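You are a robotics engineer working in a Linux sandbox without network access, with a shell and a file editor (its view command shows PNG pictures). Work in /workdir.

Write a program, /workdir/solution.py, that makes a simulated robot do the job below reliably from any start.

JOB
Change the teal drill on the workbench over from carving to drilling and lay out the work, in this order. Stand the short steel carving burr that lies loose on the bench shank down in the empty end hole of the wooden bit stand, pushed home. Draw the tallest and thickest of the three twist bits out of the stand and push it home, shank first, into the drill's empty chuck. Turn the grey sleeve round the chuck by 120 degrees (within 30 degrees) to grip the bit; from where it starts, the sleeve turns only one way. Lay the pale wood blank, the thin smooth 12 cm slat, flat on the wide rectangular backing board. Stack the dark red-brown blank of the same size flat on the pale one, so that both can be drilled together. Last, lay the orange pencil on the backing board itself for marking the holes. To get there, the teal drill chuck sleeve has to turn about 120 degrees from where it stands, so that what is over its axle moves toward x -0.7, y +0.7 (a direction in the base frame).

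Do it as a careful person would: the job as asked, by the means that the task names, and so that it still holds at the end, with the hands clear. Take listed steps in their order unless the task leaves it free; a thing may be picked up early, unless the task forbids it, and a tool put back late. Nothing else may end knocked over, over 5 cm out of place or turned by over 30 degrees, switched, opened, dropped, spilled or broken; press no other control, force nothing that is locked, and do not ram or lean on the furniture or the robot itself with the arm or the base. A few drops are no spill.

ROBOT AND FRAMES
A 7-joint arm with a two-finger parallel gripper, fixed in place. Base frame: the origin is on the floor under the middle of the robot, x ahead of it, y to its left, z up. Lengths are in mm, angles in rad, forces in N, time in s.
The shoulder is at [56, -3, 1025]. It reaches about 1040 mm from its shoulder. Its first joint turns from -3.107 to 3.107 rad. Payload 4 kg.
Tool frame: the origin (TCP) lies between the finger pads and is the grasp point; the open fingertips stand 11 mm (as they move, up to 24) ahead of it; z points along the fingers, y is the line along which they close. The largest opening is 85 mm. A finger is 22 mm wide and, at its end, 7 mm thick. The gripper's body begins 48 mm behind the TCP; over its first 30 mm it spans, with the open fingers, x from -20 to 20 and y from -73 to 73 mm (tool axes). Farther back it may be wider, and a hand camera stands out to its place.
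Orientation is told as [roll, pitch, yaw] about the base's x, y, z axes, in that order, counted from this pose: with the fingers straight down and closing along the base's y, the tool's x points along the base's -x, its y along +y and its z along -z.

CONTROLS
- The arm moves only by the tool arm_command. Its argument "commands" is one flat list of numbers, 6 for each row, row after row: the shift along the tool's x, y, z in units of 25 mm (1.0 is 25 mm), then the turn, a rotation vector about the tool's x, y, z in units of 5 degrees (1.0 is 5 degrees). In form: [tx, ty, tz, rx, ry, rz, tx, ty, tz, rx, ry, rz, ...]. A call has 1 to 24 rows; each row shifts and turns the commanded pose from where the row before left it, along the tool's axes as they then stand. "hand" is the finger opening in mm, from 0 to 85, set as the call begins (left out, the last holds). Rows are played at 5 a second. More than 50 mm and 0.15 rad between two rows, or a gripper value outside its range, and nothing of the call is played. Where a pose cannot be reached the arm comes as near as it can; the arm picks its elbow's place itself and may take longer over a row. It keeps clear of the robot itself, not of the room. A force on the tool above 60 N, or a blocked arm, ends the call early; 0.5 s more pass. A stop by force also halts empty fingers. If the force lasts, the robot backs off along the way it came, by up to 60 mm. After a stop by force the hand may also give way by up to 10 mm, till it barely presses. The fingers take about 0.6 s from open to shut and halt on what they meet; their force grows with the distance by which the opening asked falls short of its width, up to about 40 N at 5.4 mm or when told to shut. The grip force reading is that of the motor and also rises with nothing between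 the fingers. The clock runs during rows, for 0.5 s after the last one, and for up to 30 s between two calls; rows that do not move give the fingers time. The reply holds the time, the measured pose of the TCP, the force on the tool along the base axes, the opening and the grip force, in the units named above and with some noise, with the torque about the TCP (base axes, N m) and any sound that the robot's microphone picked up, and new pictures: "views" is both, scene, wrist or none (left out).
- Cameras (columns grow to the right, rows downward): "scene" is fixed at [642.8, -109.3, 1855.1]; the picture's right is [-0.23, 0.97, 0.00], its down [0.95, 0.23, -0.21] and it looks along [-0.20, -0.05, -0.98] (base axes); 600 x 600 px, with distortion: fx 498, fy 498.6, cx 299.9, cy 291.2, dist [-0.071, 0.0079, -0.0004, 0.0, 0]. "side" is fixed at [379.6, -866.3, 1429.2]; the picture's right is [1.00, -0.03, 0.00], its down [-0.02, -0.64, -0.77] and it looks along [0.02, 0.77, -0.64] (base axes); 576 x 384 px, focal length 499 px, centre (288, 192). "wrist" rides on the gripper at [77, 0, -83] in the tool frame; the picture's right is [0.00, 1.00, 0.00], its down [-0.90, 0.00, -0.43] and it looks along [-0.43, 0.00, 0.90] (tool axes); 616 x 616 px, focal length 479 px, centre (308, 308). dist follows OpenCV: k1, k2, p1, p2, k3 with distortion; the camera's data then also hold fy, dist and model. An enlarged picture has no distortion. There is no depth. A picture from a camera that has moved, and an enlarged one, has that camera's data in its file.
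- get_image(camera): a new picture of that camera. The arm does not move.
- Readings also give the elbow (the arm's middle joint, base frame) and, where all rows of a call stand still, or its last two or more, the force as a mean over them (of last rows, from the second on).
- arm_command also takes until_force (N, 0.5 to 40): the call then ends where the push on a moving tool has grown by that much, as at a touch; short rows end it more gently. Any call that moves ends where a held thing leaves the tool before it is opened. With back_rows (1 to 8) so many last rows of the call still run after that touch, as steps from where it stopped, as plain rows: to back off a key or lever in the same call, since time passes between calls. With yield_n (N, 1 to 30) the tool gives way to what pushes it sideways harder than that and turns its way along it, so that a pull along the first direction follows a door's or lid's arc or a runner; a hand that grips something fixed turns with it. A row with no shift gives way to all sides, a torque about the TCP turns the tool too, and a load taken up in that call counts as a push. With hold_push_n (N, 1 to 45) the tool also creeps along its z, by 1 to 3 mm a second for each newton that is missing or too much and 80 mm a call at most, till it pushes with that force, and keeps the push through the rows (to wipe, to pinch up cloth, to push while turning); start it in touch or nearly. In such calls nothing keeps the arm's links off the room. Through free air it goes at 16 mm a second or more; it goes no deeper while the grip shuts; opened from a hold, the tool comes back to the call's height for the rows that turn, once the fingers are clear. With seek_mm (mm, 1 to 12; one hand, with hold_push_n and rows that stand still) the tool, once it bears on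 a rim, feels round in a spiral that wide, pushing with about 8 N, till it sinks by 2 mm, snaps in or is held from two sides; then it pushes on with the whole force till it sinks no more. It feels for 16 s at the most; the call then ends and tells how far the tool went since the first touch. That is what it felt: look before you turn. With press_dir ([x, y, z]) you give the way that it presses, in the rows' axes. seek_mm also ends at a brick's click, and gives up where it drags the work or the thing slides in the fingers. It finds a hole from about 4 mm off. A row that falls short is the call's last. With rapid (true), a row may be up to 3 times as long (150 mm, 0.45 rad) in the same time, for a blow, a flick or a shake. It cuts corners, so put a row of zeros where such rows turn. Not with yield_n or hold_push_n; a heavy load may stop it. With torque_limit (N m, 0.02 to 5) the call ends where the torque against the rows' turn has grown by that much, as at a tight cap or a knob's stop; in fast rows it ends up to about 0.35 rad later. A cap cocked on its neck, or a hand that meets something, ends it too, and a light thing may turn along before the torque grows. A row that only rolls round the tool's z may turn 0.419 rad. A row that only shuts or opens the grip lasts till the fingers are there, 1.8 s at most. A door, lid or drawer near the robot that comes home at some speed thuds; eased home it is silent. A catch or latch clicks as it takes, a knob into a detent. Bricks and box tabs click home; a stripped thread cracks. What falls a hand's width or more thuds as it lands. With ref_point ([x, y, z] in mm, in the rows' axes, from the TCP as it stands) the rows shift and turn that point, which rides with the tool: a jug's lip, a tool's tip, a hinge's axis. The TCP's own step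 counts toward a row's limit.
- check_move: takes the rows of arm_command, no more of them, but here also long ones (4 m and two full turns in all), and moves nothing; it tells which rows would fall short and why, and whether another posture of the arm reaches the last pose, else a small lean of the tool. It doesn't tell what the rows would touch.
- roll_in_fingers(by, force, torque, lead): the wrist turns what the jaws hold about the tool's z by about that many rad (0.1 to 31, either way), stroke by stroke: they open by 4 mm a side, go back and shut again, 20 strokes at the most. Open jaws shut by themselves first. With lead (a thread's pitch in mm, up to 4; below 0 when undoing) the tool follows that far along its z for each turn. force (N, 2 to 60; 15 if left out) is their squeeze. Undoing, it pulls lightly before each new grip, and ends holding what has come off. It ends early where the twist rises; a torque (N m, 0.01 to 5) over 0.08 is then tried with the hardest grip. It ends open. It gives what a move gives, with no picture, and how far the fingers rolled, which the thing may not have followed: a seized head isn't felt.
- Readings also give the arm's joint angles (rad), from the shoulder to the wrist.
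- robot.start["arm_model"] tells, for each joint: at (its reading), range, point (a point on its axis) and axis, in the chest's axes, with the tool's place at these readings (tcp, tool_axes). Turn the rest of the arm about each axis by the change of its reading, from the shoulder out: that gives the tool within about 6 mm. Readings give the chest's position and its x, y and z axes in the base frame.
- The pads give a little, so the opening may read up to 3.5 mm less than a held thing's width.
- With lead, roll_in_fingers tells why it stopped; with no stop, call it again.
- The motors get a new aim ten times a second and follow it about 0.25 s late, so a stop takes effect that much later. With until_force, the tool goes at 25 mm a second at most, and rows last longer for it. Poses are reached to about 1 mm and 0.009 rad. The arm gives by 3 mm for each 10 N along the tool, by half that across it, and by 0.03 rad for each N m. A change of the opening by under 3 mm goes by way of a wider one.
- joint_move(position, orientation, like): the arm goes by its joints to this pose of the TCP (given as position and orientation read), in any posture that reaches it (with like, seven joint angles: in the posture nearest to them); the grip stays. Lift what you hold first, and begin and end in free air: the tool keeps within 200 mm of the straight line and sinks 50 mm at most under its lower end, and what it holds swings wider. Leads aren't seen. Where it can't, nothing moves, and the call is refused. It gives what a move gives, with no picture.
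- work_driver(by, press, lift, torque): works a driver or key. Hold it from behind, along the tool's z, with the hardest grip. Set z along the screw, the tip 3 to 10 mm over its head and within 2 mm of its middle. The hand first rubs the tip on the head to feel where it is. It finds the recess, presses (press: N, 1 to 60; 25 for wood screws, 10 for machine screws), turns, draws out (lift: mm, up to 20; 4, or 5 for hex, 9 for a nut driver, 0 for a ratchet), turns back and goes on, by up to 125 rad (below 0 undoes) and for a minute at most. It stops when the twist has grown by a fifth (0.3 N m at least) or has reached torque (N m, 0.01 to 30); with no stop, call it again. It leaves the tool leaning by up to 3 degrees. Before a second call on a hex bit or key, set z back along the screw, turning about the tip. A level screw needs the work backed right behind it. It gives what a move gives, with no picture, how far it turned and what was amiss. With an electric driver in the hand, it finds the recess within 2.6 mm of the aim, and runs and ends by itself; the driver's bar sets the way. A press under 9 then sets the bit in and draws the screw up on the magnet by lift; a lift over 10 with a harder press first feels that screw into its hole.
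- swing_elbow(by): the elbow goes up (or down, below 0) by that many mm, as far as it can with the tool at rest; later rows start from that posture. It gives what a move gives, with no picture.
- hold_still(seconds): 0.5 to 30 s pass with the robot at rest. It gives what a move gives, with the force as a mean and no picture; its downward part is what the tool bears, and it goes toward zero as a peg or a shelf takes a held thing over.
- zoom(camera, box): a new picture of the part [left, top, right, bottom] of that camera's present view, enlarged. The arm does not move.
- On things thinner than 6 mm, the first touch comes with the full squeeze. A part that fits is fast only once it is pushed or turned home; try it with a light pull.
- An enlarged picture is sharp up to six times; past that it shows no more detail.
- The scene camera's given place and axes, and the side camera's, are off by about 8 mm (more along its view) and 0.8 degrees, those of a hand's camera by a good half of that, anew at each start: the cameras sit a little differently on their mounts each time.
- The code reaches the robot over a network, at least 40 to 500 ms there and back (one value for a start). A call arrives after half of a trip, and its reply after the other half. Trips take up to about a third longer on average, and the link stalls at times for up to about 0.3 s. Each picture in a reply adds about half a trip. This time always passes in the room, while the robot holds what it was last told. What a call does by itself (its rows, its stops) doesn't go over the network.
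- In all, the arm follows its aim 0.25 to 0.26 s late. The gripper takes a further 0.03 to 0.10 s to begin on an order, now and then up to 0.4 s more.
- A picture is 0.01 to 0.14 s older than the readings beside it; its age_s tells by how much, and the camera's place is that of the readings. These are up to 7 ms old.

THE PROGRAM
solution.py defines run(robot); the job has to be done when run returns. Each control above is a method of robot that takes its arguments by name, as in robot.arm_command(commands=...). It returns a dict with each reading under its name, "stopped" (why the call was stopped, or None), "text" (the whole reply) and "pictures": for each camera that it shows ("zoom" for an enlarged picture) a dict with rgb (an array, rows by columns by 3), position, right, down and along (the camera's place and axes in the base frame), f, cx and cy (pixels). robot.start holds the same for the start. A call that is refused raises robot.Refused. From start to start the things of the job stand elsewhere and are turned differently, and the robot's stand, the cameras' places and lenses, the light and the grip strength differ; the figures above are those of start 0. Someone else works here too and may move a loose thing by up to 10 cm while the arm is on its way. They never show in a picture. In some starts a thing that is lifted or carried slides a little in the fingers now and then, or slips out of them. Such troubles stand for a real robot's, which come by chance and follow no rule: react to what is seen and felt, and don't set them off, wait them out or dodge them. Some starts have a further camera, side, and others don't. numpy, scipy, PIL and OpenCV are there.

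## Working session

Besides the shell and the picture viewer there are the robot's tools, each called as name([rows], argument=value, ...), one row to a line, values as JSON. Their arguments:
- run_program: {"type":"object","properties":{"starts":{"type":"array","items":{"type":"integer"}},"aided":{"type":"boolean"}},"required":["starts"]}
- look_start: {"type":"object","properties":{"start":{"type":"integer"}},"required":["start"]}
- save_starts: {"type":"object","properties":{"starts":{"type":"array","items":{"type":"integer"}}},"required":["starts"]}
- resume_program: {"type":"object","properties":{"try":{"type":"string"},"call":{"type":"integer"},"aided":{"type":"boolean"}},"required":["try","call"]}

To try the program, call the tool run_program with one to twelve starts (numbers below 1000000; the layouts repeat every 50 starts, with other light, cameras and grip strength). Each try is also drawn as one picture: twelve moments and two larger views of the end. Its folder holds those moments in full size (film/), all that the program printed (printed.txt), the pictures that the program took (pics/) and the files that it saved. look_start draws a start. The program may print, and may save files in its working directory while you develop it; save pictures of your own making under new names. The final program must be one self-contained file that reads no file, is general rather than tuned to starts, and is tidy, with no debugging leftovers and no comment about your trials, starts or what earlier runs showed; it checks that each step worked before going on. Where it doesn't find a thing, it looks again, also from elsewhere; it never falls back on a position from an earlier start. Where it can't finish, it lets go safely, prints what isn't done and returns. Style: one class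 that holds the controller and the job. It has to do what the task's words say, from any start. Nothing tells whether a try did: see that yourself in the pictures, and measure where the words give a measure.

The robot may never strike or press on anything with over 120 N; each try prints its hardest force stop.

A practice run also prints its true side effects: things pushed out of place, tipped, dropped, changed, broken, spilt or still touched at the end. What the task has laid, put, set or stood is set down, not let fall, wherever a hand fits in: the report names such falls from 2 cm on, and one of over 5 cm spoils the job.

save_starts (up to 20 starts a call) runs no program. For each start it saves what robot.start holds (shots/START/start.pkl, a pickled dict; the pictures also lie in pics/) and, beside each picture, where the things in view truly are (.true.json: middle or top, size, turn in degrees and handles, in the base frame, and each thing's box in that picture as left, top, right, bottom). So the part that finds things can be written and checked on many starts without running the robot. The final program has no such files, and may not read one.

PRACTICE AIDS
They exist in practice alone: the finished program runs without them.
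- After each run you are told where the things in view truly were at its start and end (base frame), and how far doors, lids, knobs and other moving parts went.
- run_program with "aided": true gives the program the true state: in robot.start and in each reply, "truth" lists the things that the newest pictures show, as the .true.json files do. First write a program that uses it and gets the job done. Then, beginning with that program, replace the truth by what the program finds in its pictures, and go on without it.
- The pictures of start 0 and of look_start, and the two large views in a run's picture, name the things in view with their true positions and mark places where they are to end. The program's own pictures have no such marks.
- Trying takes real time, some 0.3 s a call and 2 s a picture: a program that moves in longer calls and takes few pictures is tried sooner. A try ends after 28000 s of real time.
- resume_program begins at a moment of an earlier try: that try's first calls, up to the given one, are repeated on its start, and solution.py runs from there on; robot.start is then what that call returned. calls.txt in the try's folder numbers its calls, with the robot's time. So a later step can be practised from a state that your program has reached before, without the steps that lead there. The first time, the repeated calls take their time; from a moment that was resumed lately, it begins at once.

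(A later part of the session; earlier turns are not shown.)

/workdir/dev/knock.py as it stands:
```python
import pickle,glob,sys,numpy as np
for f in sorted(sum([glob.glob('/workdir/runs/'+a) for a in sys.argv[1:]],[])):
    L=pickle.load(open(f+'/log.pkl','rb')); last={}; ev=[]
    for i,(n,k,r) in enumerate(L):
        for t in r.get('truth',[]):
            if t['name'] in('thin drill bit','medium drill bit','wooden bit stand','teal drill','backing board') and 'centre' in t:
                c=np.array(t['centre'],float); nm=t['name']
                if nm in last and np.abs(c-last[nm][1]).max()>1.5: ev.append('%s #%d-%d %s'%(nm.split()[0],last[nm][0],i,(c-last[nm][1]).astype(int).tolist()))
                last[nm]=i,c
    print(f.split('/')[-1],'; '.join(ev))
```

run_program(starts=[50,53,69,71,73,74,75,76,78,79,82,83], aided=true)

```text
start 50: the program ran to its end; ended at 622 s after 340 calls; force stops 0; side effects: none; picture: runs/026_start50/film.png
truly, at the start (base frame, mm): carving burr middle [279.0, -292.0, 803.0], turned 73.0 degrees; fourth stand hole top [402.0, -277.0, 808.0], turned -45.0 degrees; thick drill bit middle [422.0, -257.0, 857.0], turned -135.0 degrees; teal drill chuck mouth top [394.0, -459.0, 835.0], turned 134.0 degrees; teal drill chuck sleeve middle [385.0, -468.0, 835.0], turned to 0.0 degrees (shut 0.0, open 240.0); pale wood blank middle [407.0, -71.0, 809.0], turned 92.0 degrees; backing board top [714.0, -148.0, 822.0], turned -45.0 degrees; dark wood blank middle [728.0, 101.0, 809.0], turned 105.0 degrees; orange pencil middle [605.0, -49.0, 803.0], turned -16.0 degrees
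truly, at the end (base frame, mm): carving burr middle [401.0, -278.0, 834.0], turned 23.0 degrees; fourth stand hole top [402.0, -277.0, 808.0], turned -45.0 degrees; thick drill bit middle [430.0, -425.0, 832.0], turned 150.0 degrees; teal drill chuck mouth top [395.0, -460.0, 835.0], turned 133.0 degrees; teal drill chuck sleeve middle [386.0, -469.0, 835.0], turned to 119.1 degrees (shut 0.0, open 240.0); pale wood blank middle [643.0, -220.0, 831.0], turned 45.0 degrees; backing board top [714.0, -148.0, 822.0], turned -45.0 degrees; dark wood blank middle [644.0, -218.0, 849.0], turned 45.0 degrees; orange pencil middle [749.0, -85.0, 825.0], turned 45.0 degrees; backing board middle [714.0, -148.0, 811.0], turned -135.0 degrees; wood paring middle [866.0, -145.0, 802.0], turned 55.0 degrees; sanding block middle [969.0, -134.0, 815.0], turned -135.0 degrees; medium drill bit middle [441.0, -237.0, 852.0], turned -135.0 degrees; open polish tin middle [937.0, -314.0, 814.0], turned -45.0 degrees; wood paring middle [622.0, -396.0, 802.0], turned -15.0 degrees; wood paring middle [912.0, 121.0, 802.0], turned 15.0 degrees
truly, parts that move: teal drill chuck sleeve turns from 0 (shut) to 240 (open) degrees: 0 at the start, 0 to 119.1 on the way, 119.1 at the end; teal drill chuck turns from 0 (shut) to 360 (open) degrees: 0 at the start, -0.1 to 0 on the way, -0.1 at the end; middle bench drawer slides from 0 (shut) to 360 (open) mm: 0 at the start, 0 to 0 on the way, 0 at the end; teal drill direction switch slides from 0 (shut) to 6 (open) mm: -0 at the start, -0 to -0 on the way, -0 at the end; teal drill trigger slides from 0 (shut) to 9 (open) mm: -0 at the start, -0 to -0 on the way, -0 at the end; teal drill lock button slides from 0 (shut) to 4 (open) mm: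 -0 at the start, -0 to -0 on the way, -0 at the end; vice jaw slides from -30 (shut) to 15 (open) mm: 0 at the start, 0 to 0 on the way, 0 at the end; left bench drawer slides from 0 (shut) to 360 (open) mm: 0 at the start, 0 to 0 on the way, 0 at the end
The job is done.
calls 341 cpu 63

start 53: the program ran to its end; ended at 664 s after 335 calls; force stops 0; side effects: none; picture: runs/026_start53/film.png
truly, at the start (base frame, mm): carving burr middle [40.0, -454.0, 803.0], turned 28.0 degrees; fourth stand hole top [138.0, -530.0, 808.0], turned -90.0 degrees; thick drill bit middle [166.0, -530.0, 857.0], turned 180.0 degrees; teal drill chuck mouth top [4.0, -654.0, 835.0], turned 89.0 degrees; teal drill chuck sleeve middle [-9.0, -654.0, 835.0], turned to 0.0 degrees (shut 0.0, open 240.0); pale wood blank middle [275.0, -422.0, 809.0], turned 49.0 degrees; backing board top [450.0, -660.0, 822.0], turned -90.0 degrees; dark wood blank middle [422.0, -454.0, 809.0], turned 151.0 degrees; orange pencil middle [531.0, -473.0, 803.0], turned 96.0 degrees; medium drill bit middle [194.0, -530.0, 852.0], turned -180.0 degrees; thin drill bit middle [222.0, -530.0, 847.0], turned 180.0 degrees; wooden bit stand middle [180.0, -530.0, 817.0], turned 180.0 degrees; teal drill chuck middle [1.0, -654.0, 835.0], turned to 0.0 degrees (shut 0.0, open 360.0); middle bench drawer middle [180.0, -532.0, 656.0], slid to 0.0 (shut 0.0, open 360.0); backing board middle [450.0, -660.0, 811.0], turned -180.0 degrees; wood paring middle [210.0, -770.0, 802.0], turned -60.0 degrees
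truly, at the end (base frame, mm): carving burr middle [137.0, -532.0, 834.0], turned 5.0 degrees; fourth stand hole top [138.0, -531.0, 808.0], turned -89.0 degrees; thick drill bit middle [53.0, -656.0, 832.0], turned 80.0 degrees; teal drill chuck mouth top [4.0, -655.0, 835.0], turned 88.0 degrees; teal drill chuck sleeve middle [-9.0, -654.0, 835.0], turned to 119.2 degrees (shut 0.0, open 240.0); pale wood blank middle [349.0, -639.0, 831.0], turned 0.0 degrees; backing board top [450.0, -660.0, 822.0], turned -90.0 degrees; dark wood blank middle [351.0, -639.0, 849.0], turned 180.0 degrees; orange pencil middle [500.0, -657.0, 825.0], turned 160.0 degrees; backing board middle [450.0, -660.0, 811.0], turned 180.0 degrees; wood paring middle [560.0, -765.0, 802.0], turned 10.0 degrees; sanding block middle [640.0, -830.0, 815.0], turned 180.0 degrees; medium drill bit middle [194.0, -531.0, 852.0], turned -179.0 degrees; open polish tin middle [490.0, -935.0, 814.0], turned -90.0 degrees; wood paring middle [780.0, -610.0, 802.0], turned -30.0 degrees; wood paring middle [210.0, -770.0, 802.0], turned -60.0 degrees
truly, parts that move: teal drill chuck sleeve turns from 0 (shut) to 240 (open) degrees: 0 at the start, 0 to 119.2 on the way, 119.2 at the end; teal drill chuck turns from 0 (shut) to 360 (open) degrees: 0 at the start, -0.1 to 0 on the way, -0.1 at the end; middle bench drawer slides from 0 (shut) to 360 (open) mm: 0 at the start, 0 to 0 on the way, 0 at the end; teal drill direction switch slides from 0 (shut) to 6 (open) mm: -0 at the start, -0 to -0 on the way, -0 at the end; teal drill trigger slides from 0 (shut) to 9 (open) mm: -0 at the start, -0 to -0 on the way, -0 at the end; teal drill lock button slides from 0 (shut) to 4 (open) mm: -0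 at the start, -0 to -0 on the way, -0 at the end; left bench drawer slides from 0 (shut) to 360 (open) mm: 0 at the start, 0 to 0 on the way, 0 at the end; vice jaw slides from -30 (shut) to 15 (open) mm: 0 at the start, 0 to 0 on the way, 0 at the end
The job is done.
calls 336 cpu 63

start 69: the program ran to its end; ended at 618 s after 358 calls; force stops 0; side effects: none; picture: runs/026_start69/film.png
truly, at the start (base frame, mm): carving burr middle [40.0, -354.0, 803.0], turned 28.0 degrees; fourth stand hole top [138.0, -430.0, 808.0], turned -90.0 degrees; thick drill bit middle [166.0, -430.0, 857.0], turned 180.0 degrees; teal drill chuck mouth top [4.0, -554.0, 835.0], turned 89.0 degrees; teal drill chuck sleeve middle [-9.0, -554.0, 835.0], turned to 0.0 degrees (shut 0.0, open 240.0); pale wood blank middle [296.0, -305.0, 809.0], turned 9.0 degrees; backing board top [450.0, -560.0, 822.0], turned -90.0 degrees; dark wood blank middle [430.0, -416.0, 809.0], turned -79.0 degrees; orange pencil middle [660.0, -263.0, 803.0], turned 151.0 degrees; medium drill bit middle [194.0, -430.0, 852.0], turned -180.0 degrees; thin drill bit middle [222.0, -430.0, 847.0], turned 180.0 degrees; wooden bit stand middle [180.0, -430.0, 817.0], turned 180.0 degrees
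truly, at the end (base frame, mm): fourth stand hole top [138.0, -430.0, 808.0], turned -90.0 degrees; thick drill bit middle [54.0, -555.0, 832.0], turned 13.0 degrees; teal drill chuck mouth top [4.0, -554.0, 835.0], turned 88.0 degrees; teal drill chuck sleeve middle [-9.0, -554.0, 835.0], turned to 119.5 degrees (shut 0.0, open 240.0); pale wood blank middle [349.0, -561.0, 831.0], turned 0.0 degrees; backing board top [450.0, -560.0, 822.0], turned -90.0 degrees; dark wood blank middle [347.0, -561.0, 849.0], turned -179.0 degrees; orange pencil middle [502.0, -557.0, 825.0], turned 160.0 degrees; backing board middle [450.0, -560.0, 811.0], turned -180.0 degrees; wood paring middle [560.0, -665.0, 802.0], turned 10.0 degrees; sanding block middle [640.0, -730.0, 815.0], turned 180.0 degrees; medium drill bit middle [194.0, -430.0, 852.0], turned -180.0 degrees; open polish tin middle [490.0, -835.0, 814.0], turned -90.0 degrees; wood paring middle [210.0, -670.0, 802.0], turned -60.0 degrees; wood paring middle [780.0, -510.0, 802.0], turned -30.0 degrees; wooden bit stand middle [180.0, -430.0, 817.0], turned -180.0 degrees
truly, parts that move: teal drill chuck sleeve turns from 0 (shut) to 240 (open) degrees: 0 at the start, 0 to 119.5 on the way, 119.5 at the end; teal drill chuck turns from 0 (shut) to 360 (open) degrees: 0 at the start, 0 to 0.3 on the way, 0.2 at the end; teal drill direction switch slides from 0 (shut) to 6 (open) mm: -0 at the start, -0 to -0 on the way, -0 at the end; teal drill trigger slides from 0 (shut) to 9 (open) mm: -0 at the start, -0 to -0 on the way, -0 at the end; teal drill lock button slides from 0 (shut) to 4 (open) mm: -0 at the start, -0 to -0 on the way, -0 at the end; vice screw bar turns from -2700 (shut) to 1350 (open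) degrees: 0 at the start, 0 to 0 on the way, 0 at the end; vice jaw slides from -30 (shut) to 15 (open) mm: 0 at the start, 0 to 0 on the way, 0 at the end
The job is done.
calls 359 cpu 73

start 71: the program ran to its end; ended at 2948 s after 1713 calls; force stops 0; side effects: none; picture: runs/026_start71/film.png
truly, at the start (base frame, mm): carving burr middle [314.0, -328.0, 803.0], turned 73.0 degrees; fourth stand hole top [437.0, -312.0, 808.0], turned -45.0 degrees; thick drill bit middle [457.0, -293.0, 857.0], turned -135.0 degrees; teal drill chuck mouth top [430.0, -495.0, 835.0], turned 134.0 degrees; teal drill chuck sleeve middle [421.0, -504.0, 835.0], turned to 0.0 degrees (shut 0.0, open 240.0); pale wood blank middle [431.0, -188.0, 809.0], turned 64.0 degrees; backing board top [750.0, -184.0, 822.0], turned -45.0 degrees; dark wood blank middle [601.0, -24.0, 809.0], turned -58.0 degrees; orange pencil middle [726.0, 34.0, 803.0], turned 125.0 degrees
truly, at the end (base frame, mm): carving burr middle [436.0, -313.0, 834.0], turned 27.0 degrees; fourth stand hole top [437.0, -312.0, 808.0], turned -45.0 degrees; thick drill bit middle [444.0, -476.0, 832.0], turned -120.0 degrees; teal drill chuck mouth top [409.0, -511.0, 835.0], turned 135.0 degrees; teal drill chuck sleeve middle [400.0, -520.0, 835.0], turned to 119.7 degrees (shut 0.0, open 240.0); pale wood blank middle [680.0, -255.0, 831.0], turned 45.0 degrees; backing board top [750.0, -184.0, 822.0], turned -45.0 degrees; dark wood blank middle [680.0, -255.0, 849.0], turned -135.0 degrees; orange pencil middle [786.0, -147.0, 825.0], turned -135.0 degrees; backing board middle [750.0, -184.0, 811.0], turned -135.0 degrees; wood paring middle [902.0, -180.0,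 802.0], turned 55.0 degrees; sanding block middle [1004.0, -169.0, 815.0], turned -135.0 degrees; thin drill bit middle [496.0, -253.0, 847.0], turned -135.0 degrees; medium drill bit middle [477.0, -273.0, 852.0], turned -135.0 degrees; open polish tin middle [972.0, -350.0, 814.0], turned -45.0 degrees; wood paring middle [658.0, -431.0, 802.0], turned -15.0 degrees
truly, parts that move: teal drill chuck sleeve turns from 0 (shut) to 240 (open) degrees: 0 at the start, 0 to 119.7 on the way, 119.7 at the end; teal drill chuck turns from 0 (shut) to 360 (open) degrees: 0 at the start, 0 to 0.3 on the way, 0.2 at the end; middle bench drawer slides from 0 (shut) to 360 (open) mm: 0 at the start, 0 to 0 on the way, 0 at the end; teal drill direction switch slides from 0 (shut) to 6 (open) mm: -0 at the start, -0 to -0 on the way, -0 at the end; teal drill trigger slides from 0 (shut) to 9 (open) mm: -0 at the start, -0 to -0 on the way, -0 at the end; teal drill lock button slides from 0 (shut) to 4 (open) mm: -0 at the start, -0 to -0 on the way, -0 at the end; left bench drawer slides from 0 (shut) to 360 (open) mm: 0 at the start, 0 to 0 on the way, 0 at the end; vice jaw slides from -30 (shut) to 15 (open) mm: 0 at the start, 0 to 0 on the way, 0 at the end
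chuck_bit: the bit does not go into its hole
chuck_bit: the bit does not go into its hole
chuck_bit: the bit missed the chuck
chuck_bit: the bit is no longer where it was
chuck_bit: the bit is no longer where it was
lay_pale: the pale blank is no longer where it was
The job is done.
calls 1714 cpu 157

start 73: the program ran to its end; ended at 750 s after 351 calls; force stops 0; side effects: none; picture: runs/026_start73/film.png
truly, at the start (base frame, mm): carving burr middle [40.0, -354.0, 803.0], turned 28.0 degrees; fourth stand hole top [138.0, -430.0, 808.0], turned -90.0 degrees; thick drill bit middle [166.0, -430.0, 857.0], turned 180.0 degrees; teal drill chuck mouth top [4.0, -554.0, 835.0], turned 89.0 degrees; teal drill chuck sleeve middle [-9.0, -554.0, 835.0], turned to 0.0 degrees (shut 0.0, open 240.0); pale wood blank middle [240.0, -280.0, 809.0], turned 145.0 degrees; backing board top [450.0, -560.0, 822.0], turned -90.0 degrees; dark wood blank middle [453.0, -349.0, 809.0], turned 82.0 degrees; orange pencil middle [559.0, -441.0, 803.0], turned -3.0 degrees; teal drill chuck middle [1.0, -554.0, 835.0], turned to 0.0 degrees (shut 0.0, open 360.0); medium drill bit middle [194.0, -430.0, 852.0], turned 180.0 degrees; thin drill bit middle [222.0, -430.0, 847.0], turned 180.0 degrees; wooden bit stand middle [180.0, -430.0, 817.0], turned 180.0 degrees; teal drill middle [-147.0, -630.0, 827.0], turned 0.0 degrees; teal drill direction switch middle [-180.0, -596.0, 827.0], slid to -0.0 (shut 0.0, open 6.0); teal drill trigger middle [-187.0, -618.0, 828.0], slid to -0.0 (shut 0.0, open 9.0)
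truly, at the end (base frame, mm): fourth stand hole top [138.0, -430.0, 808.0], turned -90.0 degrees; thick drill bit middle [53.0, -556.0, 832.0], turned 68.0 degrees; teal drill chuck mouth top [4.0, -555.0, 835.0], turned 88.0 degrees; teal drill chuck sleeve middle [-9.0, -555.0, 835.0], turned to 120.9 degrees (shut 0.0, open 240.0); pale wood blank middle [349.0, -560.0, 831.0], turned 180.0 degrees; backing board top [450.0, -560.0, 822.0], turned -90.0 degrees; dark wood blank middle [348.0, -560.0, 849.0], turned 0.0 degrees; orange pencil middle [519.0, -563.0, 825.0], turned -20.0 degrees; backing board middle [450.0, -560.0, 811.0], turned 180.0 degrees; wood paring middle [560.0, -665.0, 802.0], turned 10.0 degrees; sanding block middle [640.0, -730.0, 815.0], turned 180.0 degrees; medium drill bit middle [194.0, -430.0, 852.0], turned -180.0 degrees; open polish tin middle [490.0, -835.0, 814.0], turned -90.0 degrees; wood paring middle [210.0, -670.0, 802.0], turned -60.0 degrees; wood paring middle [780.0, -510.0, 802.0], turned -30.0 degrees; wooden bit stand middle [180.0, -430.0, 817.0], turned -180.0 degrees
truly, parts that move: teal drill chuck sleeve turns from 0 (shut) to 240 (open) degrees: 0 at the start, 0 to 120.9 on the way, 120.9 at the end; teal drill chuck turns from 0 (shut) to 360 (open) degrees: 0 at the start, -0.1 to 0 on the way, -0.1 at the end; teal drill direction switch slides from 0 (shut) to 6 (open) mm: -0 at the start, -0 to -0 on the way, -0 at the end; teal drill trigger slides from 0 (shut) to 9 (open) mm: -0 at the start, -0 to -0 on the way, -0 at the end; middle bench drawer slides from 0 (shut) to 360 (open) mm: 0 at the start, 0 to 0 on the way, 0 at the end; teal drill lock button slides from 0 (shut) to 4 (open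) mm: -0 at the start, -0 to -0 on the way, -0 at the end; left bench drawer slides from 0 (shut) to 360 (open) mm: 0 at the start, 0 to 0 on the way, 0 at the end; vice jaw slides from -30 (shut) to 15 (open) mm: 0 at the start, 0 to 0 on the way, 0 at the end
The job is done.
calls 352 cpu 67

start 74: the program ran to its end; ended at 618 s after 337 calls; force stops 0; side effects: none; picture: runs/026_start74/film.png
truly, at the start (base frame, mm): carving burr middle [40.0, -404.0, 803.0], turned 28.0 degrees; fourth stand hole top [138.0, -480.0, 808.0], turned -90.0 degrees; thick drill bit middle [166.0, -480.0, 857.0], turned 180.0 degrees; teal drill chuck mouth top [4.0, -604.0, 835.0], turned 89.0 degrees; teal drill chuck sleeve middle [-9.0, -604.0, 835.0], turned to 0.0 degrees (shut 0.0, open 240.0); pale wood blank middle [242.0, -317.0, 809.0], turned 126.0 degrees; backing board top [450.0, -610.0, 822.0], turned -90.0 degrees; dark wood blank middle [440.0, -297.0, 809.0], turned -10.0 degrees; orange pencil middle [650.0, -368.0, 803.0], turned -44.0 degrees; thin drill bit middle [222.0, -480.0, 847.0], turned 180.0 degrees; medium drill bit middle [194.0, -480.0, 852.0], turned 180.0 degrees
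truly, at the end (base frame, mm): carving burr middle [137.0, -480.0, 834.0], turned -19.0 degrees; fourth stand hole top [138.0, -480.0, 808.0], turned -90.0 degrees; thick drill bit middle [53.0, -605.0, 832.0], turned 16.0 degrees; teal drill chuck mouth top [4.0, -604.0, 835.0], turned 88.0 degrees; teal drill chuck sleeve middle [-9.0, -604.0, 835.0], turned to 118.4 degrees (shut 0.0, open 240.0); pale wood blank middle [349.0, -611.0, 831.0], turned 180.0 degrees; backing board top [450.0, -610.0, 822.0], turned -90.0 degrees; dark wood blank middle [348.0, -610.0, 849.0], turned 0.0 degrees; orange pencil middle [519.0, -613.0, 825.0], turned -20.0 degrees; backing board middle [450.0, -610.0, 811.0], turned 180.0 degrees; wood paring middle [560.0, -715.0, 802.0], turned 10.0 degrees; sanding block middle [640.0, -780.0, 815.0], turned 180.0 degrees; thin drill bit middle [222.0, -480.0, 847.0], turned 180.0 degrees; medium drill bit middle [194.0, -480.0, 852.0], turned 180.0 degrees; open polish tin middle [490.0, -885.0, 814.0], turned -90.0 degrees; wood paring middle [210.0, -720.0, 802.0], turned -60.0 degrees
truly, parts that move: teal drill chuck sleeve turns from 0 (shut) to 240 (open) degrees: 0 at the start, 0 to 118.6 on the way, 118.4 at the end; teal drill chuck turns from 0 (shut) to 360 (open) degrees: 0 at the start, -0.1 to 0 on the way, -0.1 at the end; teal drill direction switch slides from 0 (shut) to 6 (open) mm: -0 at the start, -0 to -0 on the way, -0 at the end; teal drill trigger slides from 0 (shut) to 9 (open) mm: -0 at the start, -0 to -0 on the way, -0 at the end; teal drill lock button slides from 0 (shut) to 4 (open) mm: -0 at the start, -0 to -0 on the way, -0 at the end; vice jaw slides from -30 (shut) to 15 (open) mm: 0 at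 the start, 0 to 0 on the way, 0 at the end; vice screw bar turns from -2700 (shut) to 1350 (open) degrees: 0 at the start, 0 to 0 on the way, 0 at the end; middle bench drawer slides from 0 (shut) to 360 (open) mm: 0 at the start, 0 to 0 on the way, 0 at the end
The job is done.
calls 338 cpu 57

start 75: the program ran to its end; ended at 823 s after 378 calls; force stops 0; side effects: none; picture: runs/026_start75/film.png
truly, at the start (base frame, mm): carving burr middle [40.0, -404.0, 803.0], turned 28.0 degrees; fourth stand hole top [138.0, -480.0, 808.0], turned -90.0 degrees; thick drill bit middle [166.0, -480.0, 857.0], turned 180.0 degrees; teal drill chuck mouth top [4.0, -604.0, 835.0], turned 89.0 degrees; teal drill chuck sleeve middle [-9.0, -604.0, 835.0], turned to 0.0 degrees (shut 0.0, open 240.0); pale wood blank middle [280.0, -406.0, 809.0], turned -90.0 degrees; backing board top [450.0, -610.0, 822.0], turned -90.0 degrees; dark wood blank middle [492.0, -324.0, 809.0], turned 87.0 degrees; orange pencil middle [389.0, -322.0, 803.0], turned -31.0 degrees; medium drill bit middle [194.0, -480.0, 852.0], turned -180.0 degrees; teal drill chuck middle [1.0, -604.0, 835.0], turned to 0.0 degrees (shut 0.0, open 360.0); wooden bit stand middle [180.0, -480.0, 817.0], turned 180.0 degrees; thin drill bit middle [222.0, -480.0, 847.0], turned 180.0 degrees; teal drill middle [-147.0, -680.0, 827.0], turned 0.0 degrees; teal drill trigger middle [-187.0, -668.0, 828.0], slid to -0.0 (shut 0.0, open 9.0); teal drill lock button middle [-223.0, -692.0, 848.0], slid to -0.0 (shut 0.0, open 4.0)
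truly, at the end (base frame, mm): fourth stand hole top [138.0, -480.0, 808.0], turned -90.0 degrees; thick drill bit middle [53.0, -606.0, 832.0], turned 75.0 degrees; teal drill chuck mouth top [4.0, -605.0, 835.0], turned 88.0 degrees; teal drill chuck sleeve middle [-9.0, -605.0, 835.0], turned to 118.9 degrees (shut 0.0, open 240.0); pale wood blank middle [350.0, -610.0, 831.0], turned 0.0 degrees; backing board top [450.0, -610.0, 822.0], turned -90.0 degrees; dark wood blank middle [350.0, -609.0, 849.0], turned 0.0 degrees; orange pencil middle [519.0, -613.0, 825.0], turned -20.0 degrees; backing board middle [450.0, -610.0, 811.0], turned 180.0 degrees; wood paring middle [560.0, -715.0, 802.0], turned 10.0 degrees; sanding block middle [640.0, -780.0, 815.0], turned 180.0 degrees; open polish tin middle [490.0, -885.0, 814.0], turned -90.0 degrees; wood paring middle [210.0, -720.0, 802.0], turned -60.0 degrees; wood paring middle [780.0, -560.0, 802.0], turned -30.0 degrees; wooden bit stand middle [180.0, -480.0, 817.0], turned 180.0 degrees; paint brush middle [320.0, -880.0, 808.0], turned -180.0 degrees
truly, parts that move: teal drill chuck sleeve turns from 0 (shut) to 240 (open) degrees: 0 at the start, 0 to 118.9 on the way, 118.9 at the end; teal drill chuck turns from 0 (shut) to 360 (open) degrees: 0 at the start, -0.1 to 0 on the way, -0.1 at the end; teal drill trigger slides from 0 (shut) to 9 (open) mm: -0 at the start, -0 to -0 on the way, -0 at the end; teal drill lock button slides from 0 (shut) to 4 (open) mm: -0 at the start, -0 to -0 on the way, -0 at the end; middle bench drawer slides from 0 (shut) to 360 (open) mm: 0 at the start, 0 to 0 on the way, 0 at the end; teal drill direction switch slides from 0 (shut) to 6 (open) mm: -0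 at the start, -0 to -0 on the way, -0 at the end; vice screw bar turns from -2700 (shut) to 1350 (open) degrees: 0 at the start, 0 to 0 on the way, 0 at the end; vice jaw slides from -30 (shut) to 15 (open) mm: 0 at the start, 0 to 0 on the way, 0 at the end
lay_pale: the pale blank is no longer where it was
The job is done.
calls 379 cpu 72

start 76: the program ran to its end; ended at 592 s after 339 calls; force stops 0; side effects: none; picture: runs/026_start76/film.png
truly, at the start (base frame, mm): carving burr middle [90.0, -404.0, 803.0], turned 28.0 degrees; fourth stand hole top [188.0, -480.0, 808.0], turned -90.0 degrees; thick drill bit middle [216.0, -480.0, 857.0], turned 180.0 degrees; teal drill chuck mouth top [54.0, -604.0, 835.0], turned 89.0 degrees; teal drill chuck sleeve middle [41.0, -604.0, 835.0], turned to 0.0 degrees (shut 0.0, open 240.0); pale wood blank middle [224.0, -604.0, 809.0], turned -9.0 degrees; backing board top [500.0, -610.0, 822.0], turned -90.0 degrees; dark wood blank middle [278.0, -326.0, 809.0], turned 81.0 degrees; orange pencil middle [583.0, -354.0, 803.0], turned -169.0 degrees; medium drill bit middle [244.0, -480.0, 852.0], turned 180.0 degrees; thin drill bit middle [272.0, -480.0, 847.0], turned 180.0 degrees; wooden bit stand middle [230.0, -480.0, 817.0], turned 180.0 degrees; teal drill chuck middle [51.0, -604.0, 835.0], turned to 0.0 degrees (shut 0.0, open 360.0); teal drill middle [-97.0, -680.0, 827.0], turned 0.0 degrees
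truly, at the end (base frame, mm): carving burr middle [189.0, -479.0, 834.0], turned 7.0 degrees; fourth stand hole top [188.0, -480.0, 808.0], turned -90.0 degrees; thick drill bit middle [103.0, -605.0, 832.0], turned 80.0 degrees; teal drill chuck mouth top [54.0, -604.0, 835.0], turned 88.0 degrees; teal drill chuck sleeve middle [41.0, -604.0, 835.0], turned to 118.9 degrees (shut 0.0, open 240.0); pale wood blank middle [398.0, -611.0, 831.0], turned 0.0 degrees; backing board top [500.0, -610.0, 822.0], turned -90.0 degrees; dark wood blank middle [397.0, -611.0, 849.0], turned 0.0 degrees; orange pencil middle [551.0, -607.0, 825.0], turned 160.0 degrees; backing board middle [500.0, -610.0, 811.0], turned 180.0 degrees; wood paring middle [610.0, -715.0, 802.0], turned 10.0 degrees; sanding block middle [690.0, -780.0, 815.0], turned 180.0 degrees; thin drill bit middle [272.0, -480.0, 847.0], turned 180.0 degrees; medium drill bit middle [244.0, -480.0, 852.0], turned 180.0 degrees; open polish tin middle [540.0, -885.0, 814.0], turned -90.0 degrees; wood paring middle [830.0, -560.0, 802.0], turned -30.0 degrees
truly, parts that move: teal drill chuck sleeve turns from 0 (shut) to 240 (open) degrees: 0 at the start, 0 to 118.9 on the way, 118.9 at the end; teal drill chuck turns from 0 (shut) to 360 (open) degrees: 0 at the start, -0.1 to 0 on the way, -0.1 at the end; middle bench drawer slides from 0 (shut) to 360 (open) mm: 0 at the start, 0 to 0 on the way, 0 at the end; teal drill direction switch slides from 0 (shut) to 6 (open) mm: -0 at the start, -0 to -0 on the way, -0 at the end; teal drill trigger slides from 0 (shut) to 9 (open) mm: -0 at the start, -0 to -0 on the way, -0 at the end; teal drill lock button slides from 0 (shut) to 4 (open) mm: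 -0 at the start, -0 to -0 on the way, -0 at the end; vice jaw slides from -30 (shut) to 15 (open) mm: 0 at the start, 0 to 0 on the way, 0 at the end; vice screw bar turns from -2700 (shut) to 1350 (open) degrees: 0 at the start, 0 to 0 on the way, 0 at the end
The job is done.
calls 340 cpu 57

start 78: the program did not end by itself; ended at 397 s after 225 calls; force stops 0; side effects: none; picture: runs/026_start78/film.png
truly, at the start (base frame, mm): carving burr middle [40.0, -404.0, 803.0], turned 28.0 degrees; fourth stand hole top [138.0, -480.0, 808.0], turned -90.0 degrees; thick drill bit middle [166.0, -480.0, 857.0], turned 180.0 degrees; teal drill chuck mouth top [4.0, -604.0, 835.0], turned 89.0 degrees; teal drill chuck sleeve middle [-9.0, -604.0, 835.0], turned to 0.0 degrees (shut 0.0, open 240.0); pale wood blank middle [275.0, -384.0, 809.0], turned 159.0 degrees; backing board top [450.0, -610.0, 822.0], turned -90.0 degrees; dark wood blank middle [534.0, -313.0, 809.0], turned -74.0 degrees; orange pencil middle [623.0, -314.0, 803.0], turned 110.0 degrees; medium drill bit middle [194.0, -480.0, 852.0], turned 180.0 degrees; thin drill bit middle [222.0, -480.0, 847.0], turned 180.0 degrees; wooden bit stand middle [180.0, -480.0, 817.0], turned 180.0 degrees
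truly, at the end (base frame, mm): fourth stand hole top [138.0, -480.0, 808.0], turned -90.0 degrees; thick drill bit middle [53.0, -604.0, 832.0], turned -145.0 degrees; teal drill chuck mouth top [4.0, -604.0, 835.0], turned 89.0 degrees; teal drill chuck sleeve middle [-9.0, -604.0, 835.0], turned to 0.0 degrees (shut 0.0, open 240.0); pale wood blank middle [275.0, -384.0, 809.0], turned 159.0 degrees; backing board top [450.0, -610.0, 822.0], turned -90.0 degrees; dark wood blank middle [534.0, -313.0, 809.0], turned -74.0 degrees; orange pencil middle [623.0, -314.0, 803.0], turned 110.0 degrees; teal drill chuck middle [1.0, -604.0, 835.0], turned to 0.0 degrees (shut 0.0, open 360.0); teal drill middle [-147.0, -680.0, 827.0], turned 0.0 degrees; medium drill bit middle [194.0, -480.0, 852.0], turned 180.0 degrees; wood paring middle [210.0, -720.0, 802.0], turned -60.0 degrees; teal drill direction switch middle [-180.0, -646.0, 827.0], slid to -0.0 (shut 0.0, open 6.0); wooden bit stand middle [180.0, -480.0, 817.0], turned 180.0 degrees; teal drill trigger middle [-187.0, -668.0, 828.0], slid to -0.0 (shut 0.0, open 9.0); teal drill lock button middle [-223.0, -692.0, 848.0], slid to -0.0 (shut 0.0, open 4.0)
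truly, parts that move: teal drill chuck sleeve turns from 0 (shut) to 240 (open) degrees: 0 at the start, 0 to 0 on the way, 0 at the end; teal drill chuck turns from 0 (shut) to 360 (open) degrees: 0 at the start, 0 to 0 on the way, 0 at the end; middle bench drawer slides from 0 (shut) to 360 (open) mm: 0 at the start, 0 to 0 on the way, 0 at the end; teal drill direction switch slides from 0 (shut) to 6 (open) mm: -0 at the start, -0 to -0 on the way, -0 at the end; teal drill trigger slides from 0 (shut) to 9 (open) mm: -0 at the start, -0 to -0 on the way, -0 at the end; teal drill lock button slides from 0 (shut) to 4 (open) mm: -0 at the start, -0 to -0 on the way, -0 at the end; vice screw bar turns from -2700 (shut) to 1350 (open) degrees: 0 at the start, 0 to 0 on the way, 0 at the end; vice jaw slides from -30 (shut) to 15 (open) mm: 0 at the start, 0 to 0 on the way, 0 at the end

start 79: the program did not end by itself; ended at 481 s after 243 calls; force stops 0; side effects: none; picture: runs/026_start79/film.png
truly, at the start (base frame, mm): carving burr middle [314.0, -328.0, 803.0], turned 73.0 degrees; fourth stand hole top [437.0, -312.0, 808.0], turned -45.0 degrees; thick drill bit middle [457.0, -293.0, 857.0], turned -135.0 degrees; teal drill chuck mouth top [430.0, -495.0, 835.0], turned 134.0 degrees; teal drill chuck sleeve middle [421.0, -504.0, 835.0], turned to 0.0 degrees (shut 0.0, open 240.0); pale wood blank middle [354.0, -175.0, 809.0], turned -5.0 degrees; backing board top [750.0, -184.0, 822.0], turned -45.0 degrees; dark wood blank middle [721.0, -4.0, 809.0], turned 62.0 degrees; orange pencil middle [562.0, 35.0, 803.0], turned -153.0 degrees; teal drill chuck middle [428.0, -497.0, 835.0], turned to 0.0 degrees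 (shut 0.0, open 360.0); teal drill middle [377.0, -655.0, 827.0], turned 45.0 degrees; teal drill direction switch middle [330.0, -655.0, 827.0], slid to -0.0 (shut 0.0, open 6.0); medium drill bit middle [477.0, -273.0, 852.0], turned -135.0 degrees; quench tin middle [152.0, -725.0, 848.0], turned -45.0 degrees; teal drill trigger middle [340.0, -675.0, 828.0], slid to -0.0 (shut 0.0, open 9.0); wooden bit stand middle [467.0, -283.0, 817.0], turned -135.0 degrees
truly, at the end (base frame, mm): fourth stand hole top [437.0, -312.0, 808.0], turned -45.0 degrees; thick drill bit middle [465.0, -460.0, 832.0], turned 123.0 degrees; teal drill chuck mouth top [430.0, -495.0, 835.0], turned 134.0 degrees; teal drill chuck sleeve middle [421.0, -504.0, 835.0], turned to 0.0 degrees (shut 0.0, open 240.0); pale wood blank middle [354.0, -175.0, 809.0], turned -5.0 degrees; backing board top [750.0, -184.0, 822.0], turned -45.0 degrees; dark wood blank middle [721.0, -4.0, 809.0], turned 62.0 degrees; orange pencil middle [562.0, 35.0, 803.0], turned -153.0 degrees; teal drill chuck middle [428.0, -497.0, 835.0], turned to 0.0 degrees (shut 0.0, open 360.0); wooden bit stand middle [467.0, -283.0, 817.0], turned -135.0 degrees; wood paring middle [658.0, -431.0, 802.0], turned -15.0 degrees; teal drill middle [377.0, -655.0, 827.0], turned 45.0 degrees; teal drill direction switch middle [329.0, -655.0, 827.0], slid to -0.0 (shut 0.0, open 6.0); teal drill trigger middle [340.0, -675.0, 828.0], slid to -0.0 (shut 0.0, open 9.0); teal drill lock button middle [331.0, -717.0, 848.0], slid to -0.0 (shut 0.0, open 4.0); backing board middle [750.0, -184.0, 811.0], turned -135.0 degrees
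truly, parts that move: teal drill chuck sleeve turns from 0 (shut) to 240 (open) degrees: 0 at the start, 0 to 0 on the way, 0 at the end; teal drill chuck turns from 0 (shut) to 360 (open) degrees: 0 at the start, 0 to 0 on the way, 0 at the end; teal drill direction switch slides from 0 (shut) to 6 (open) mm: -0 at the start, -0 to -0 on the way, -0 at the end; teal drill trigger slides from 0 (shut) to 9 (open) mm: -0 at the start, -0 to -0 on the way, -0 at the end; middle bench drawer slides from 0 (shut) to 360 (open) mm: 0 at the start, 0 to 0 on the way, 0 at the end; teal drill lock button slides from 0 (shut) to 4 (open) mm: -0 at the start, -0 to -0 on the way, -0 at the end; vice jaw slides from -30 (shut) to 15 (open) mm: 0 at the start, 0 to 0 on the way, 0 at the end; vice screw bar turns from -2700 (shut) to 1350 (open) degrees: 0 at the start, 0 to 0 on the way, 0 at the end

start 82: the program ran to its end; ended at 623 s after 338 calls; force stops 0; side effects: none; picture: runs/026_start82/film.png
truly, at the start (base frame, mm): carving burr middle [279.0, -292.0, 803.0], turned 73.0 degrees; fourth stand hole top [402.0, -277.0, 808.0], turned -45.0 degrees; thick drill bit middle [422.0, -257.0, 857.0], turned -135.0 degrees; teal drill chuck mouth top [394.0, -459.0, 835.0], turned 134.0 degrees; teal drill chuck sleeve middle [385.0, -468.0, 835.0], turned to 0.0 degrees (shut 0.0, open 240.0); pale wood blank middle [453.0, -42.0, 809.0], turned 98.0 degrees; backing board top [714.0, -148.0, 822.0], turned -45.0 degrees; dark wood blank middle [616.0, -22.0, 809.0], turned -96.0 degrees; orange pencil middle [792.0, 135.0, 803.0], turned 142.0 degrees; thin drill bit middle [461.0, -218.0, 847.0], turned -135.0 degrees; medium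 drill bit middle [441.0, -237.0, 852.0], turned -135.0 degrees; wooden bit stand middle [431.0, -247.0, 817.0], turned -135.0 degrees
truly, at the end (base frame, mm): carving burr middle [402.0, -278.0, 834.0], turned 48.0 degrees; fourth stand hole top [402.0, -277.0, 808.0], turned -45.0 degrees; thick drill bit middle [430.0, -425.0, 832.0], turned -120.0 degrees; teal drill chuck mouth top [395.0, -459.0, 835.0], turned 133.0 degrees; teal drill chuck sleeve middle [386.0, -468.0, 835.0], turned to 118.6 degrees (shut 0.0, open 240.0); pale wood blank middle [643.0, -219.0, 831.0], turned 45.0 degrees; backing board top [714.0, -148.0, 822.0], turned -45.0 degrees; dark wood blank middle [642.0, -220.0, 849.0], turned -135.0 degrees; orange pencil middle [750.0, -112.0, 825.0], turned -135.0 degrees; backing board middle [714.0, -148.0, 811.0], turned -135.0 degrees; wood paring middle [866.0, -145.0, 802.0], turned 55.0 degrees; sanding block middle [969.0, -134.0, 815.0], turned -135.0 degrees; thin drill bit middle [461.0, -218.0, 847.0], turned -135.0 degrees; open polish tin middle [937.0, -314.0, 814.0], turned -45.0 degrees; medium drill bit middle [441.0, -237.0, 852.0], turned -135.0 degrees; wood paring middle [622.0, -396.0, 802.0], turned -15.0 degrees
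truly, parts that move: teal drill chuck sleeve turns from 0 (shut) to 240 (open) degrees: 0 at the start, 0 to 118.6 on the way, 118.6 at the end; teal drill chuck turns from 0 (shut) to 360 (open) degrees: 0 at the start, 0 to 0 on the way, -0 at the end; middle bench drawer slides from 0 (shut) to 360 (open) mm: 0 at the start, 0 to 0 on the way, 0 at the end; teal drill direction switch slides from 0 (shut) to 6 (open) mm: -0 at the start, -0 to -0 on the way, -0 at the end; teal drill trigger slides from 0 (shut) to 9 (open) mm: -0 at the start, -0 to -0 on the way, -0 at the end; teal drill lock button slides from 0 (shut) to 4 (open) mm: -0 at the start, -0 to -0 on the way, -0 at the end; vice jaw slides from -30 (shut) to 15 (open) mm: 0 at the start, 0 to 0 on the way, 0 at the end; vice screw bar turns from -2700 (shut) to 1350 (open) degrees: 0 at the start, 0 to 0 on the way, 0 at the end
The job is done.
calls 339 cpu 64

start 83: the program ran to its end; ended at 672 s after 348 calls; force stops 0; side effects: none; picture: runs/026_start83/film.png
truly, at the start (base frame, mm): carving burr middle [279.0, -292.0, 803.0], turned 73.0 degrees; fourth stand hole top [402.0, -277.0, 808.0], turned -45.0 degrees; thick drill bit middle [422.0, -257.0, 857.0], turned -135.0 degrees; teal drill chuck mouth top [394.0, -459.0, 835.0], turned 134.0 degrees; teal drill chuck sleeve middle [385.0, -468.0, 835.0], turned to 0.0 degrees (shut 0.0, open 240.0); pale wood blank middle [286.0, -183.0, 809.0], turned 11.0 degrees; backing board top [714.0, -148.0, 822.0], turned -45.0 degrees; dark wood blank middle [590.0, 94.0, 809.0], turned 149.0 degrees; orange pencil middle [727.0, 122.0, 803.0], turned 23.0 degrees; medium drill bit middle [441.0,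 -237.0, 852.0], turned -135.0 degrees; thin drill bit middle [461.0, -218.0, 847.0], turned -135.0 degrees; wooden bit stand middle [431.0, -247.0, 817.0], turned -135.0 degrees; teal drill chuck middle [393.0, -461.0, 835.0], turned to 0.0 degrees (shut 0.0, open 360.0); wood paring middle [622.0, -396.0, 802.0], turned -15.0 degrees; teal drill middle [342.0, -620.0, 827.0], turned 45.0 degrees; teal drill direction switch middle [294.0, -619.0, 827.0], slid to -0.0 (shut 0.0, open 6.0)
truly, at the end (base frame, mm): carving burr middle [402.0, -278.0, 834.0], turned 25.0 degrees; fourth stand hole top [402.0, -277.0, 808.0], turned -45.0 degrees; thick drill bit middle [431.0, -426.0, 832.0], turned -119.0 degrees; teal drill chuck mouth top [395.0, -460.0, 835.0], turned 133.0 degrees; teal drill chuck sleeve middle [386.0, -469.0, 835.0], turned to 119.0 degrees (shut 0.0, open 240.0); pale wood blank middle [644.0, -218.0, 831.0], turned -135.0 degrees; backing board top [714.0, -148.0, 822.0], turned -45.0 degrees; dark wood blank middle [644.0, -217.0, 849.0], turned 45.0 degrees; orange pencil middle [763.0, -98.0, 825.0], turned 45.0 degrees; backing board middle [714.0, -148.0, 811.0], turned -135.0 degrees; wood paring middle [866.0, -145.0, 802.0], turned 55.0 degrees; sanding block middle [969.0, -134.0, 815.0], turned -135.0 degrees; open polish tin middle [937.0, -314.0, 814.0], turned -45.0 degrees; wood paring middle [622.0, -396.0, 802.0], turned -15.0 degrees; wood paring middle [912.0, 121.0, 802.0], turned 15.0 degrees; wooden bit stand middle [431.0, -247.0, 817.0], turned -135.0 degrees
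truly, parts that move: teal drill chuck sleeve turns from 0 (shut) to 240 (open) degrees: 0 at the start, 0 to 119.1 on the way, 119 at the end; teal drill chuck turns from 0 (shut) to 360 (open) degrees: 0 at the start, -0.1 to 0 on the way, -0.1 at the end; teal drill direction switch slides from 0 (shut) to 6 (open) mm: -0 at the start, -0 to -0 on the way, -0 at the end; teal drill trigger slides from 0 (shut) to 9 (open) mm: -0 at the start, -0 to -0 on the way, -0 at the end; teal drill lock button slides from 0 (shut) to 4 (open) mm: -0 at the start, -0 to -0 on the way, -0 at the end; vice screw bar turns from -2700 (shut) to 1350 (open) degrees: 0 at the start, 0 to 0 on the way, 0 at the end; vice jaw slides from -30 (shut) to 15 (open) mm: 0 at the start, 0 to 0 on the way, 0 at the end; middle bench drawer slides from 0 (shut) to 360 (open) mm: 0 at the start, 0 to 0 on the way, 0 at the end
The job is done.
calls 349 cpu 65
```

```bash
cd /workdir/runs; for d in 026_start78 026_start79; do ls -la --time-style=full-iso $d | head -12; cat $d/printed.txt | tail -5; tail -4 $d/diag.txt | cut -c1-200; tail -2 $d/calls.txt; done; free -m; df -h /workdir | tail -1; cat /sys/fs/cgroup/memory.max /sys/fs/cgroup/memory.events 2>/dev/null; ls -la --time-style=full-iso 026_start7[156]/log.pkl 026_start8[23]/log.pkl
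```

```text
total 1396
drwxr-xr-x  4 agent agent    4096 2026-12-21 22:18:54.274067264 +0000 .
drwxr-xr-x 71 agent agent    4096 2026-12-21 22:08:51.930094315 +0000 ..
-rw-r--r--  1 agent agent    4961 1970-01-01 00:00:00.000000000 +0000 calls.txt
-rw-r--r--  1 agent agent   27842 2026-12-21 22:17:31.018071003 +0000 diag.txt
drwxr-xr-x  2 agent agent    4096 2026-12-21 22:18:54.234067266 +0000 film
-rw-r--r--  1 agent agent 1301855 1970-01-01 00:00:00.000000000 +0000 film.png
drwxr-xr-x  2 agent agent    4096 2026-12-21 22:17:31.006303604 +0000 pics
-rw-r--r--  1 agent agent       0 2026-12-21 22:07:48.905567481 +0000 printed.txt
-rw-r--r--  1 agent agent   68178 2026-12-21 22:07:48.481677795 +0000 solution.py
   #222 394.6 arm_c {'until_force': 7.0} [36.6, -637.5, 1014.7] F[0.02, 0.33, -0.06] T[0.0, 0.01, -0.02] w85.0/0.0  
   #223 396.1 arm_c {'hand': 85.0} [36.6, -637.5, 1014.6] F[0.08, 0.16, -0.24] T[0.02, -0.02, -0.02] w85.0/0.1  
   #224 get_image {'camera': 'wrist'}
   #225 zoom {'camera': 'wrist', 'box': [106, 157, 349, 400]}
224 396.2 s get_image
225 396.4 s zoom
total 1376
drwxr-xr-x  4 agent agent    4096 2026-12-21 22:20:29.206063001 +0000 .
drwxr-xr-x 71 agent agent    4096 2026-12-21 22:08:51.930094315 +0000 ..
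-rw-r--r--  1 agent agent    5395 1970-01-01 00:00:00.000000000 +0000 calls.txt
-rw-r--r--  1 agent agent   29704 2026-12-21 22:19:27.062065792 +0000 diag.txt
drwxr-xr-x  2 agent agent    4096 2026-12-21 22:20:29.178063002 +0000 film
-rw-r--r--  1 agent agent 1277131 1970-01-01 00:00:00.000000000 +0000 film.png
drwxr-xr-x  2 agent agent    4096 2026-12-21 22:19:27.048022980 +0000 pics
-rw-r--r--  1 agent agent       0 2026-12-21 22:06:48.846099843 +0000 printed.txt
-rw-r--r--  1 agent agent   68178 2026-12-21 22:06:48.475453816 +0000 solution.py
   #240 477.8 arm_c {'until_force': 7.0} [433.9, -400.2, 957.2] F[0.2, -0.4, 0.6] T[0.01, 0.01, -0.02] w85.0/0.1  
   #241 479.4 arm_c {'hand': 85.0} [434.0, -400.2, 957.7] F[-0.02, -0.17, 0.13] T[0.03, -0.02, 0.01] w85.0/0.1  
   #242 get_image {'camera': 'wrist'}
   #243 zoom {'camera': 'wrist', 'box': [234, 224, 504, 494]}
242 479.8 s get_image
243 480.3 s zoom
               total        used        free      shared  buff/cache   available
Mem:            3987         311        3738          13         122        3675
Swap:              0           0           0
/dev/vda        252G  4.1G   78G   5% /
-rw-r--r-- 1 agent agent 6592680 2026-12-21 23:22:42.045895363 +0000 026_start71/log.pkl
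-rw-r--r-- 1 agent agent 1339740 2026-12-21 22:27:35.138043873 +0000 026_start75/log.pkl
-rw-r--r-- 1 agent agent 1220568 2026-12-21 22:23:09.198055816 +0000 026_start76/log.pkl
-rw-r--r-- 1 agent agent 1206692 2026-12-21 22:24:36.338051903 +0000 026_start82/log.pkl
-rw-r--r-- 1 agent agent 1241741 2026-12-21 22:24:52.342051184 +0000 026_start83/log.pkl
```

```bash
cd /workdir/runs/026_start71; grep -E '^(FOUND|MEAS|WATCH|LOAD|INS|SETB|STEP|  stub|CAL)' diag.txt | cut -c1-170 | sed -n 9,75p; python3 ../../dev/knock.py '026_start[56]*' '026_start7[1-6]' '026_start8*' | cut -c1-400
```

```text
STEP stand_burr 0
FOUND stand [ 466.  -287.1  834. ] [-3.9 -2.9  0. ] (#34)
CAL [ 1.2 -3.4 -8.6  0.9 -1.  -0.3] 801.4
MEASURED stand [ 0.1 -0.6  0.5] (#58)
  stub 15.0
  stub 77.0
  stub 68.0
  stub 56.5
FOUND burr [ 314.4 -328.6  803. ] [-0.7  0.1  0. ] (#64)
WATCH burr [-0.9 -0.7  0. ] (#70)
WATCH burr [-0.6 -0.8  0. ] (#73)
LOAD burr was [-1.5 -0.5  0.1] (#84) NOW [ 1.2 -0.5 -0.2] (#84)
INSERTED False calls 9 sunk 11.1
STEP chuck_bit 0
FOUND drill [ 380.4 -545.2  835. ] [-14.9   0.1   0. ] (#102)
CAL [ 0.9 -3.2 -8.8  1.2 -0.6 -0.5] 801.5
MEASURED drill [-14.9   0.1   1.6] (#126)
  stub 17.0
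FOUND stand [ 467.  -282.9  834.5] [-0.2 -0.8  0.5] (#130)
CAL [ 0.5 -3.3 -8.9  1.1 -0.3 -0.5] 801.3
MEASURED stand [-0.  -0.6  0.3] (#156)
  stub 27.5
  stub 75.0
  stub 64.0
  stub 55.0
LOAD bit was [ 0.9  0.2 -0.6] (#173) NOW [-1.1  0.1 -0.6] (#173)
SETBACK chuck_bit the bit does not go into its hole
STEP chuck_bit 1
FOUND drill [ 378.4 -545.8  836.6] [-15.2   0.    1.6] (#536)
CAL [ 0.9 -3.5 -8.7  0.9 -0.7 -0.4] 801.3
MEASURED drill [-15.3  -0.2   1.6] (#560)
  stub 17.0
FOUND stand [ 467.2 -282.9  834.3] [-0.1 -1.   0.3] (#565)
CAL [ 1.3 -3.7 -8.4  0.8 -1.  -0.6] 801.1
MEASURED stand [ 0.  -0.8  0. ] (#588)
  stub 28.0
  stub 13.5
  stub 64.0
  stub 55.0
FOUND bit [ 497.9 -428.   804.1] [-0.1 -1.3  1.1] (#594)
CAL [ 1.  -3.6 -8.9  0.9 -0.7 -0.6] 801.4
MEASURED bit [-0.1 -0.2  1.1] (#618)
WATCH bit [-0.1 -0.9  1.1] (#625)
WATCH bit [ 0.2 -1.   1.1] (#627)
LOAD bit was [-0.1 -0.5 -1.5] (#636) NOW [ 0.4 -1.  -0.2] (#636)
SETBACK chuck_bit the bit does not go into its hole
STEP chuck_bit 2
FOUND drill [ 375.7 -547.   836.6] [-15.2  -0.4   1.6] (#1005)
CAL [ 1.  -3.8 -8.6  0.9 -0.9 -1.1] 801.2
MEASURED drill [-15.   -0.5   1.6] (#1029)
  stub 17.0
FOUND stand [ 467. -283.  834.] [-0.3 -1.1  0. ] (#1034)
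CAL [ 1.3 -4.  -8.6  0.6 -1.  -0.9] 801.1
MEASURED stand [ 0.  -0.8 -0. ] (#1057)
  stub 26.5
  stub 14.0
  stub 66.0
  stub 55.5
FOUND bit [ 499.1 -424.8  804.1] [ 0.2 -1.3  1.1] (#1063)
CAL [ 1.1 -3.7 -8.5  0.7 -0.9 -0.5] 801.1
MEASURED bit [ 0.1 -0.8 -1. ] (#1087)
WATCH bit [-0.1 -1.5 -1. ] (#1094)
WATCH bit [-0.1 -1.4 -1. ] (#1096)
LOAD bit was [-0.6 -0.4  2.2] (#1107) NOW [-0.3 -0.4  0.9] (#1107)
INSERTED False calls 111 sunk 40.2
SETBACK chuck_bit the bit missed the chuck
STEP chuck_bit 3
026_start50 
026_start53 
026_start69 
026_start71 teal #1213-1214 [-5, -6, 0]; teal #1214-1215 [-5, -6, 0]
026_start73 
026_start74 
026_start75 
026_start76 
026_start82 
026_start83 
```

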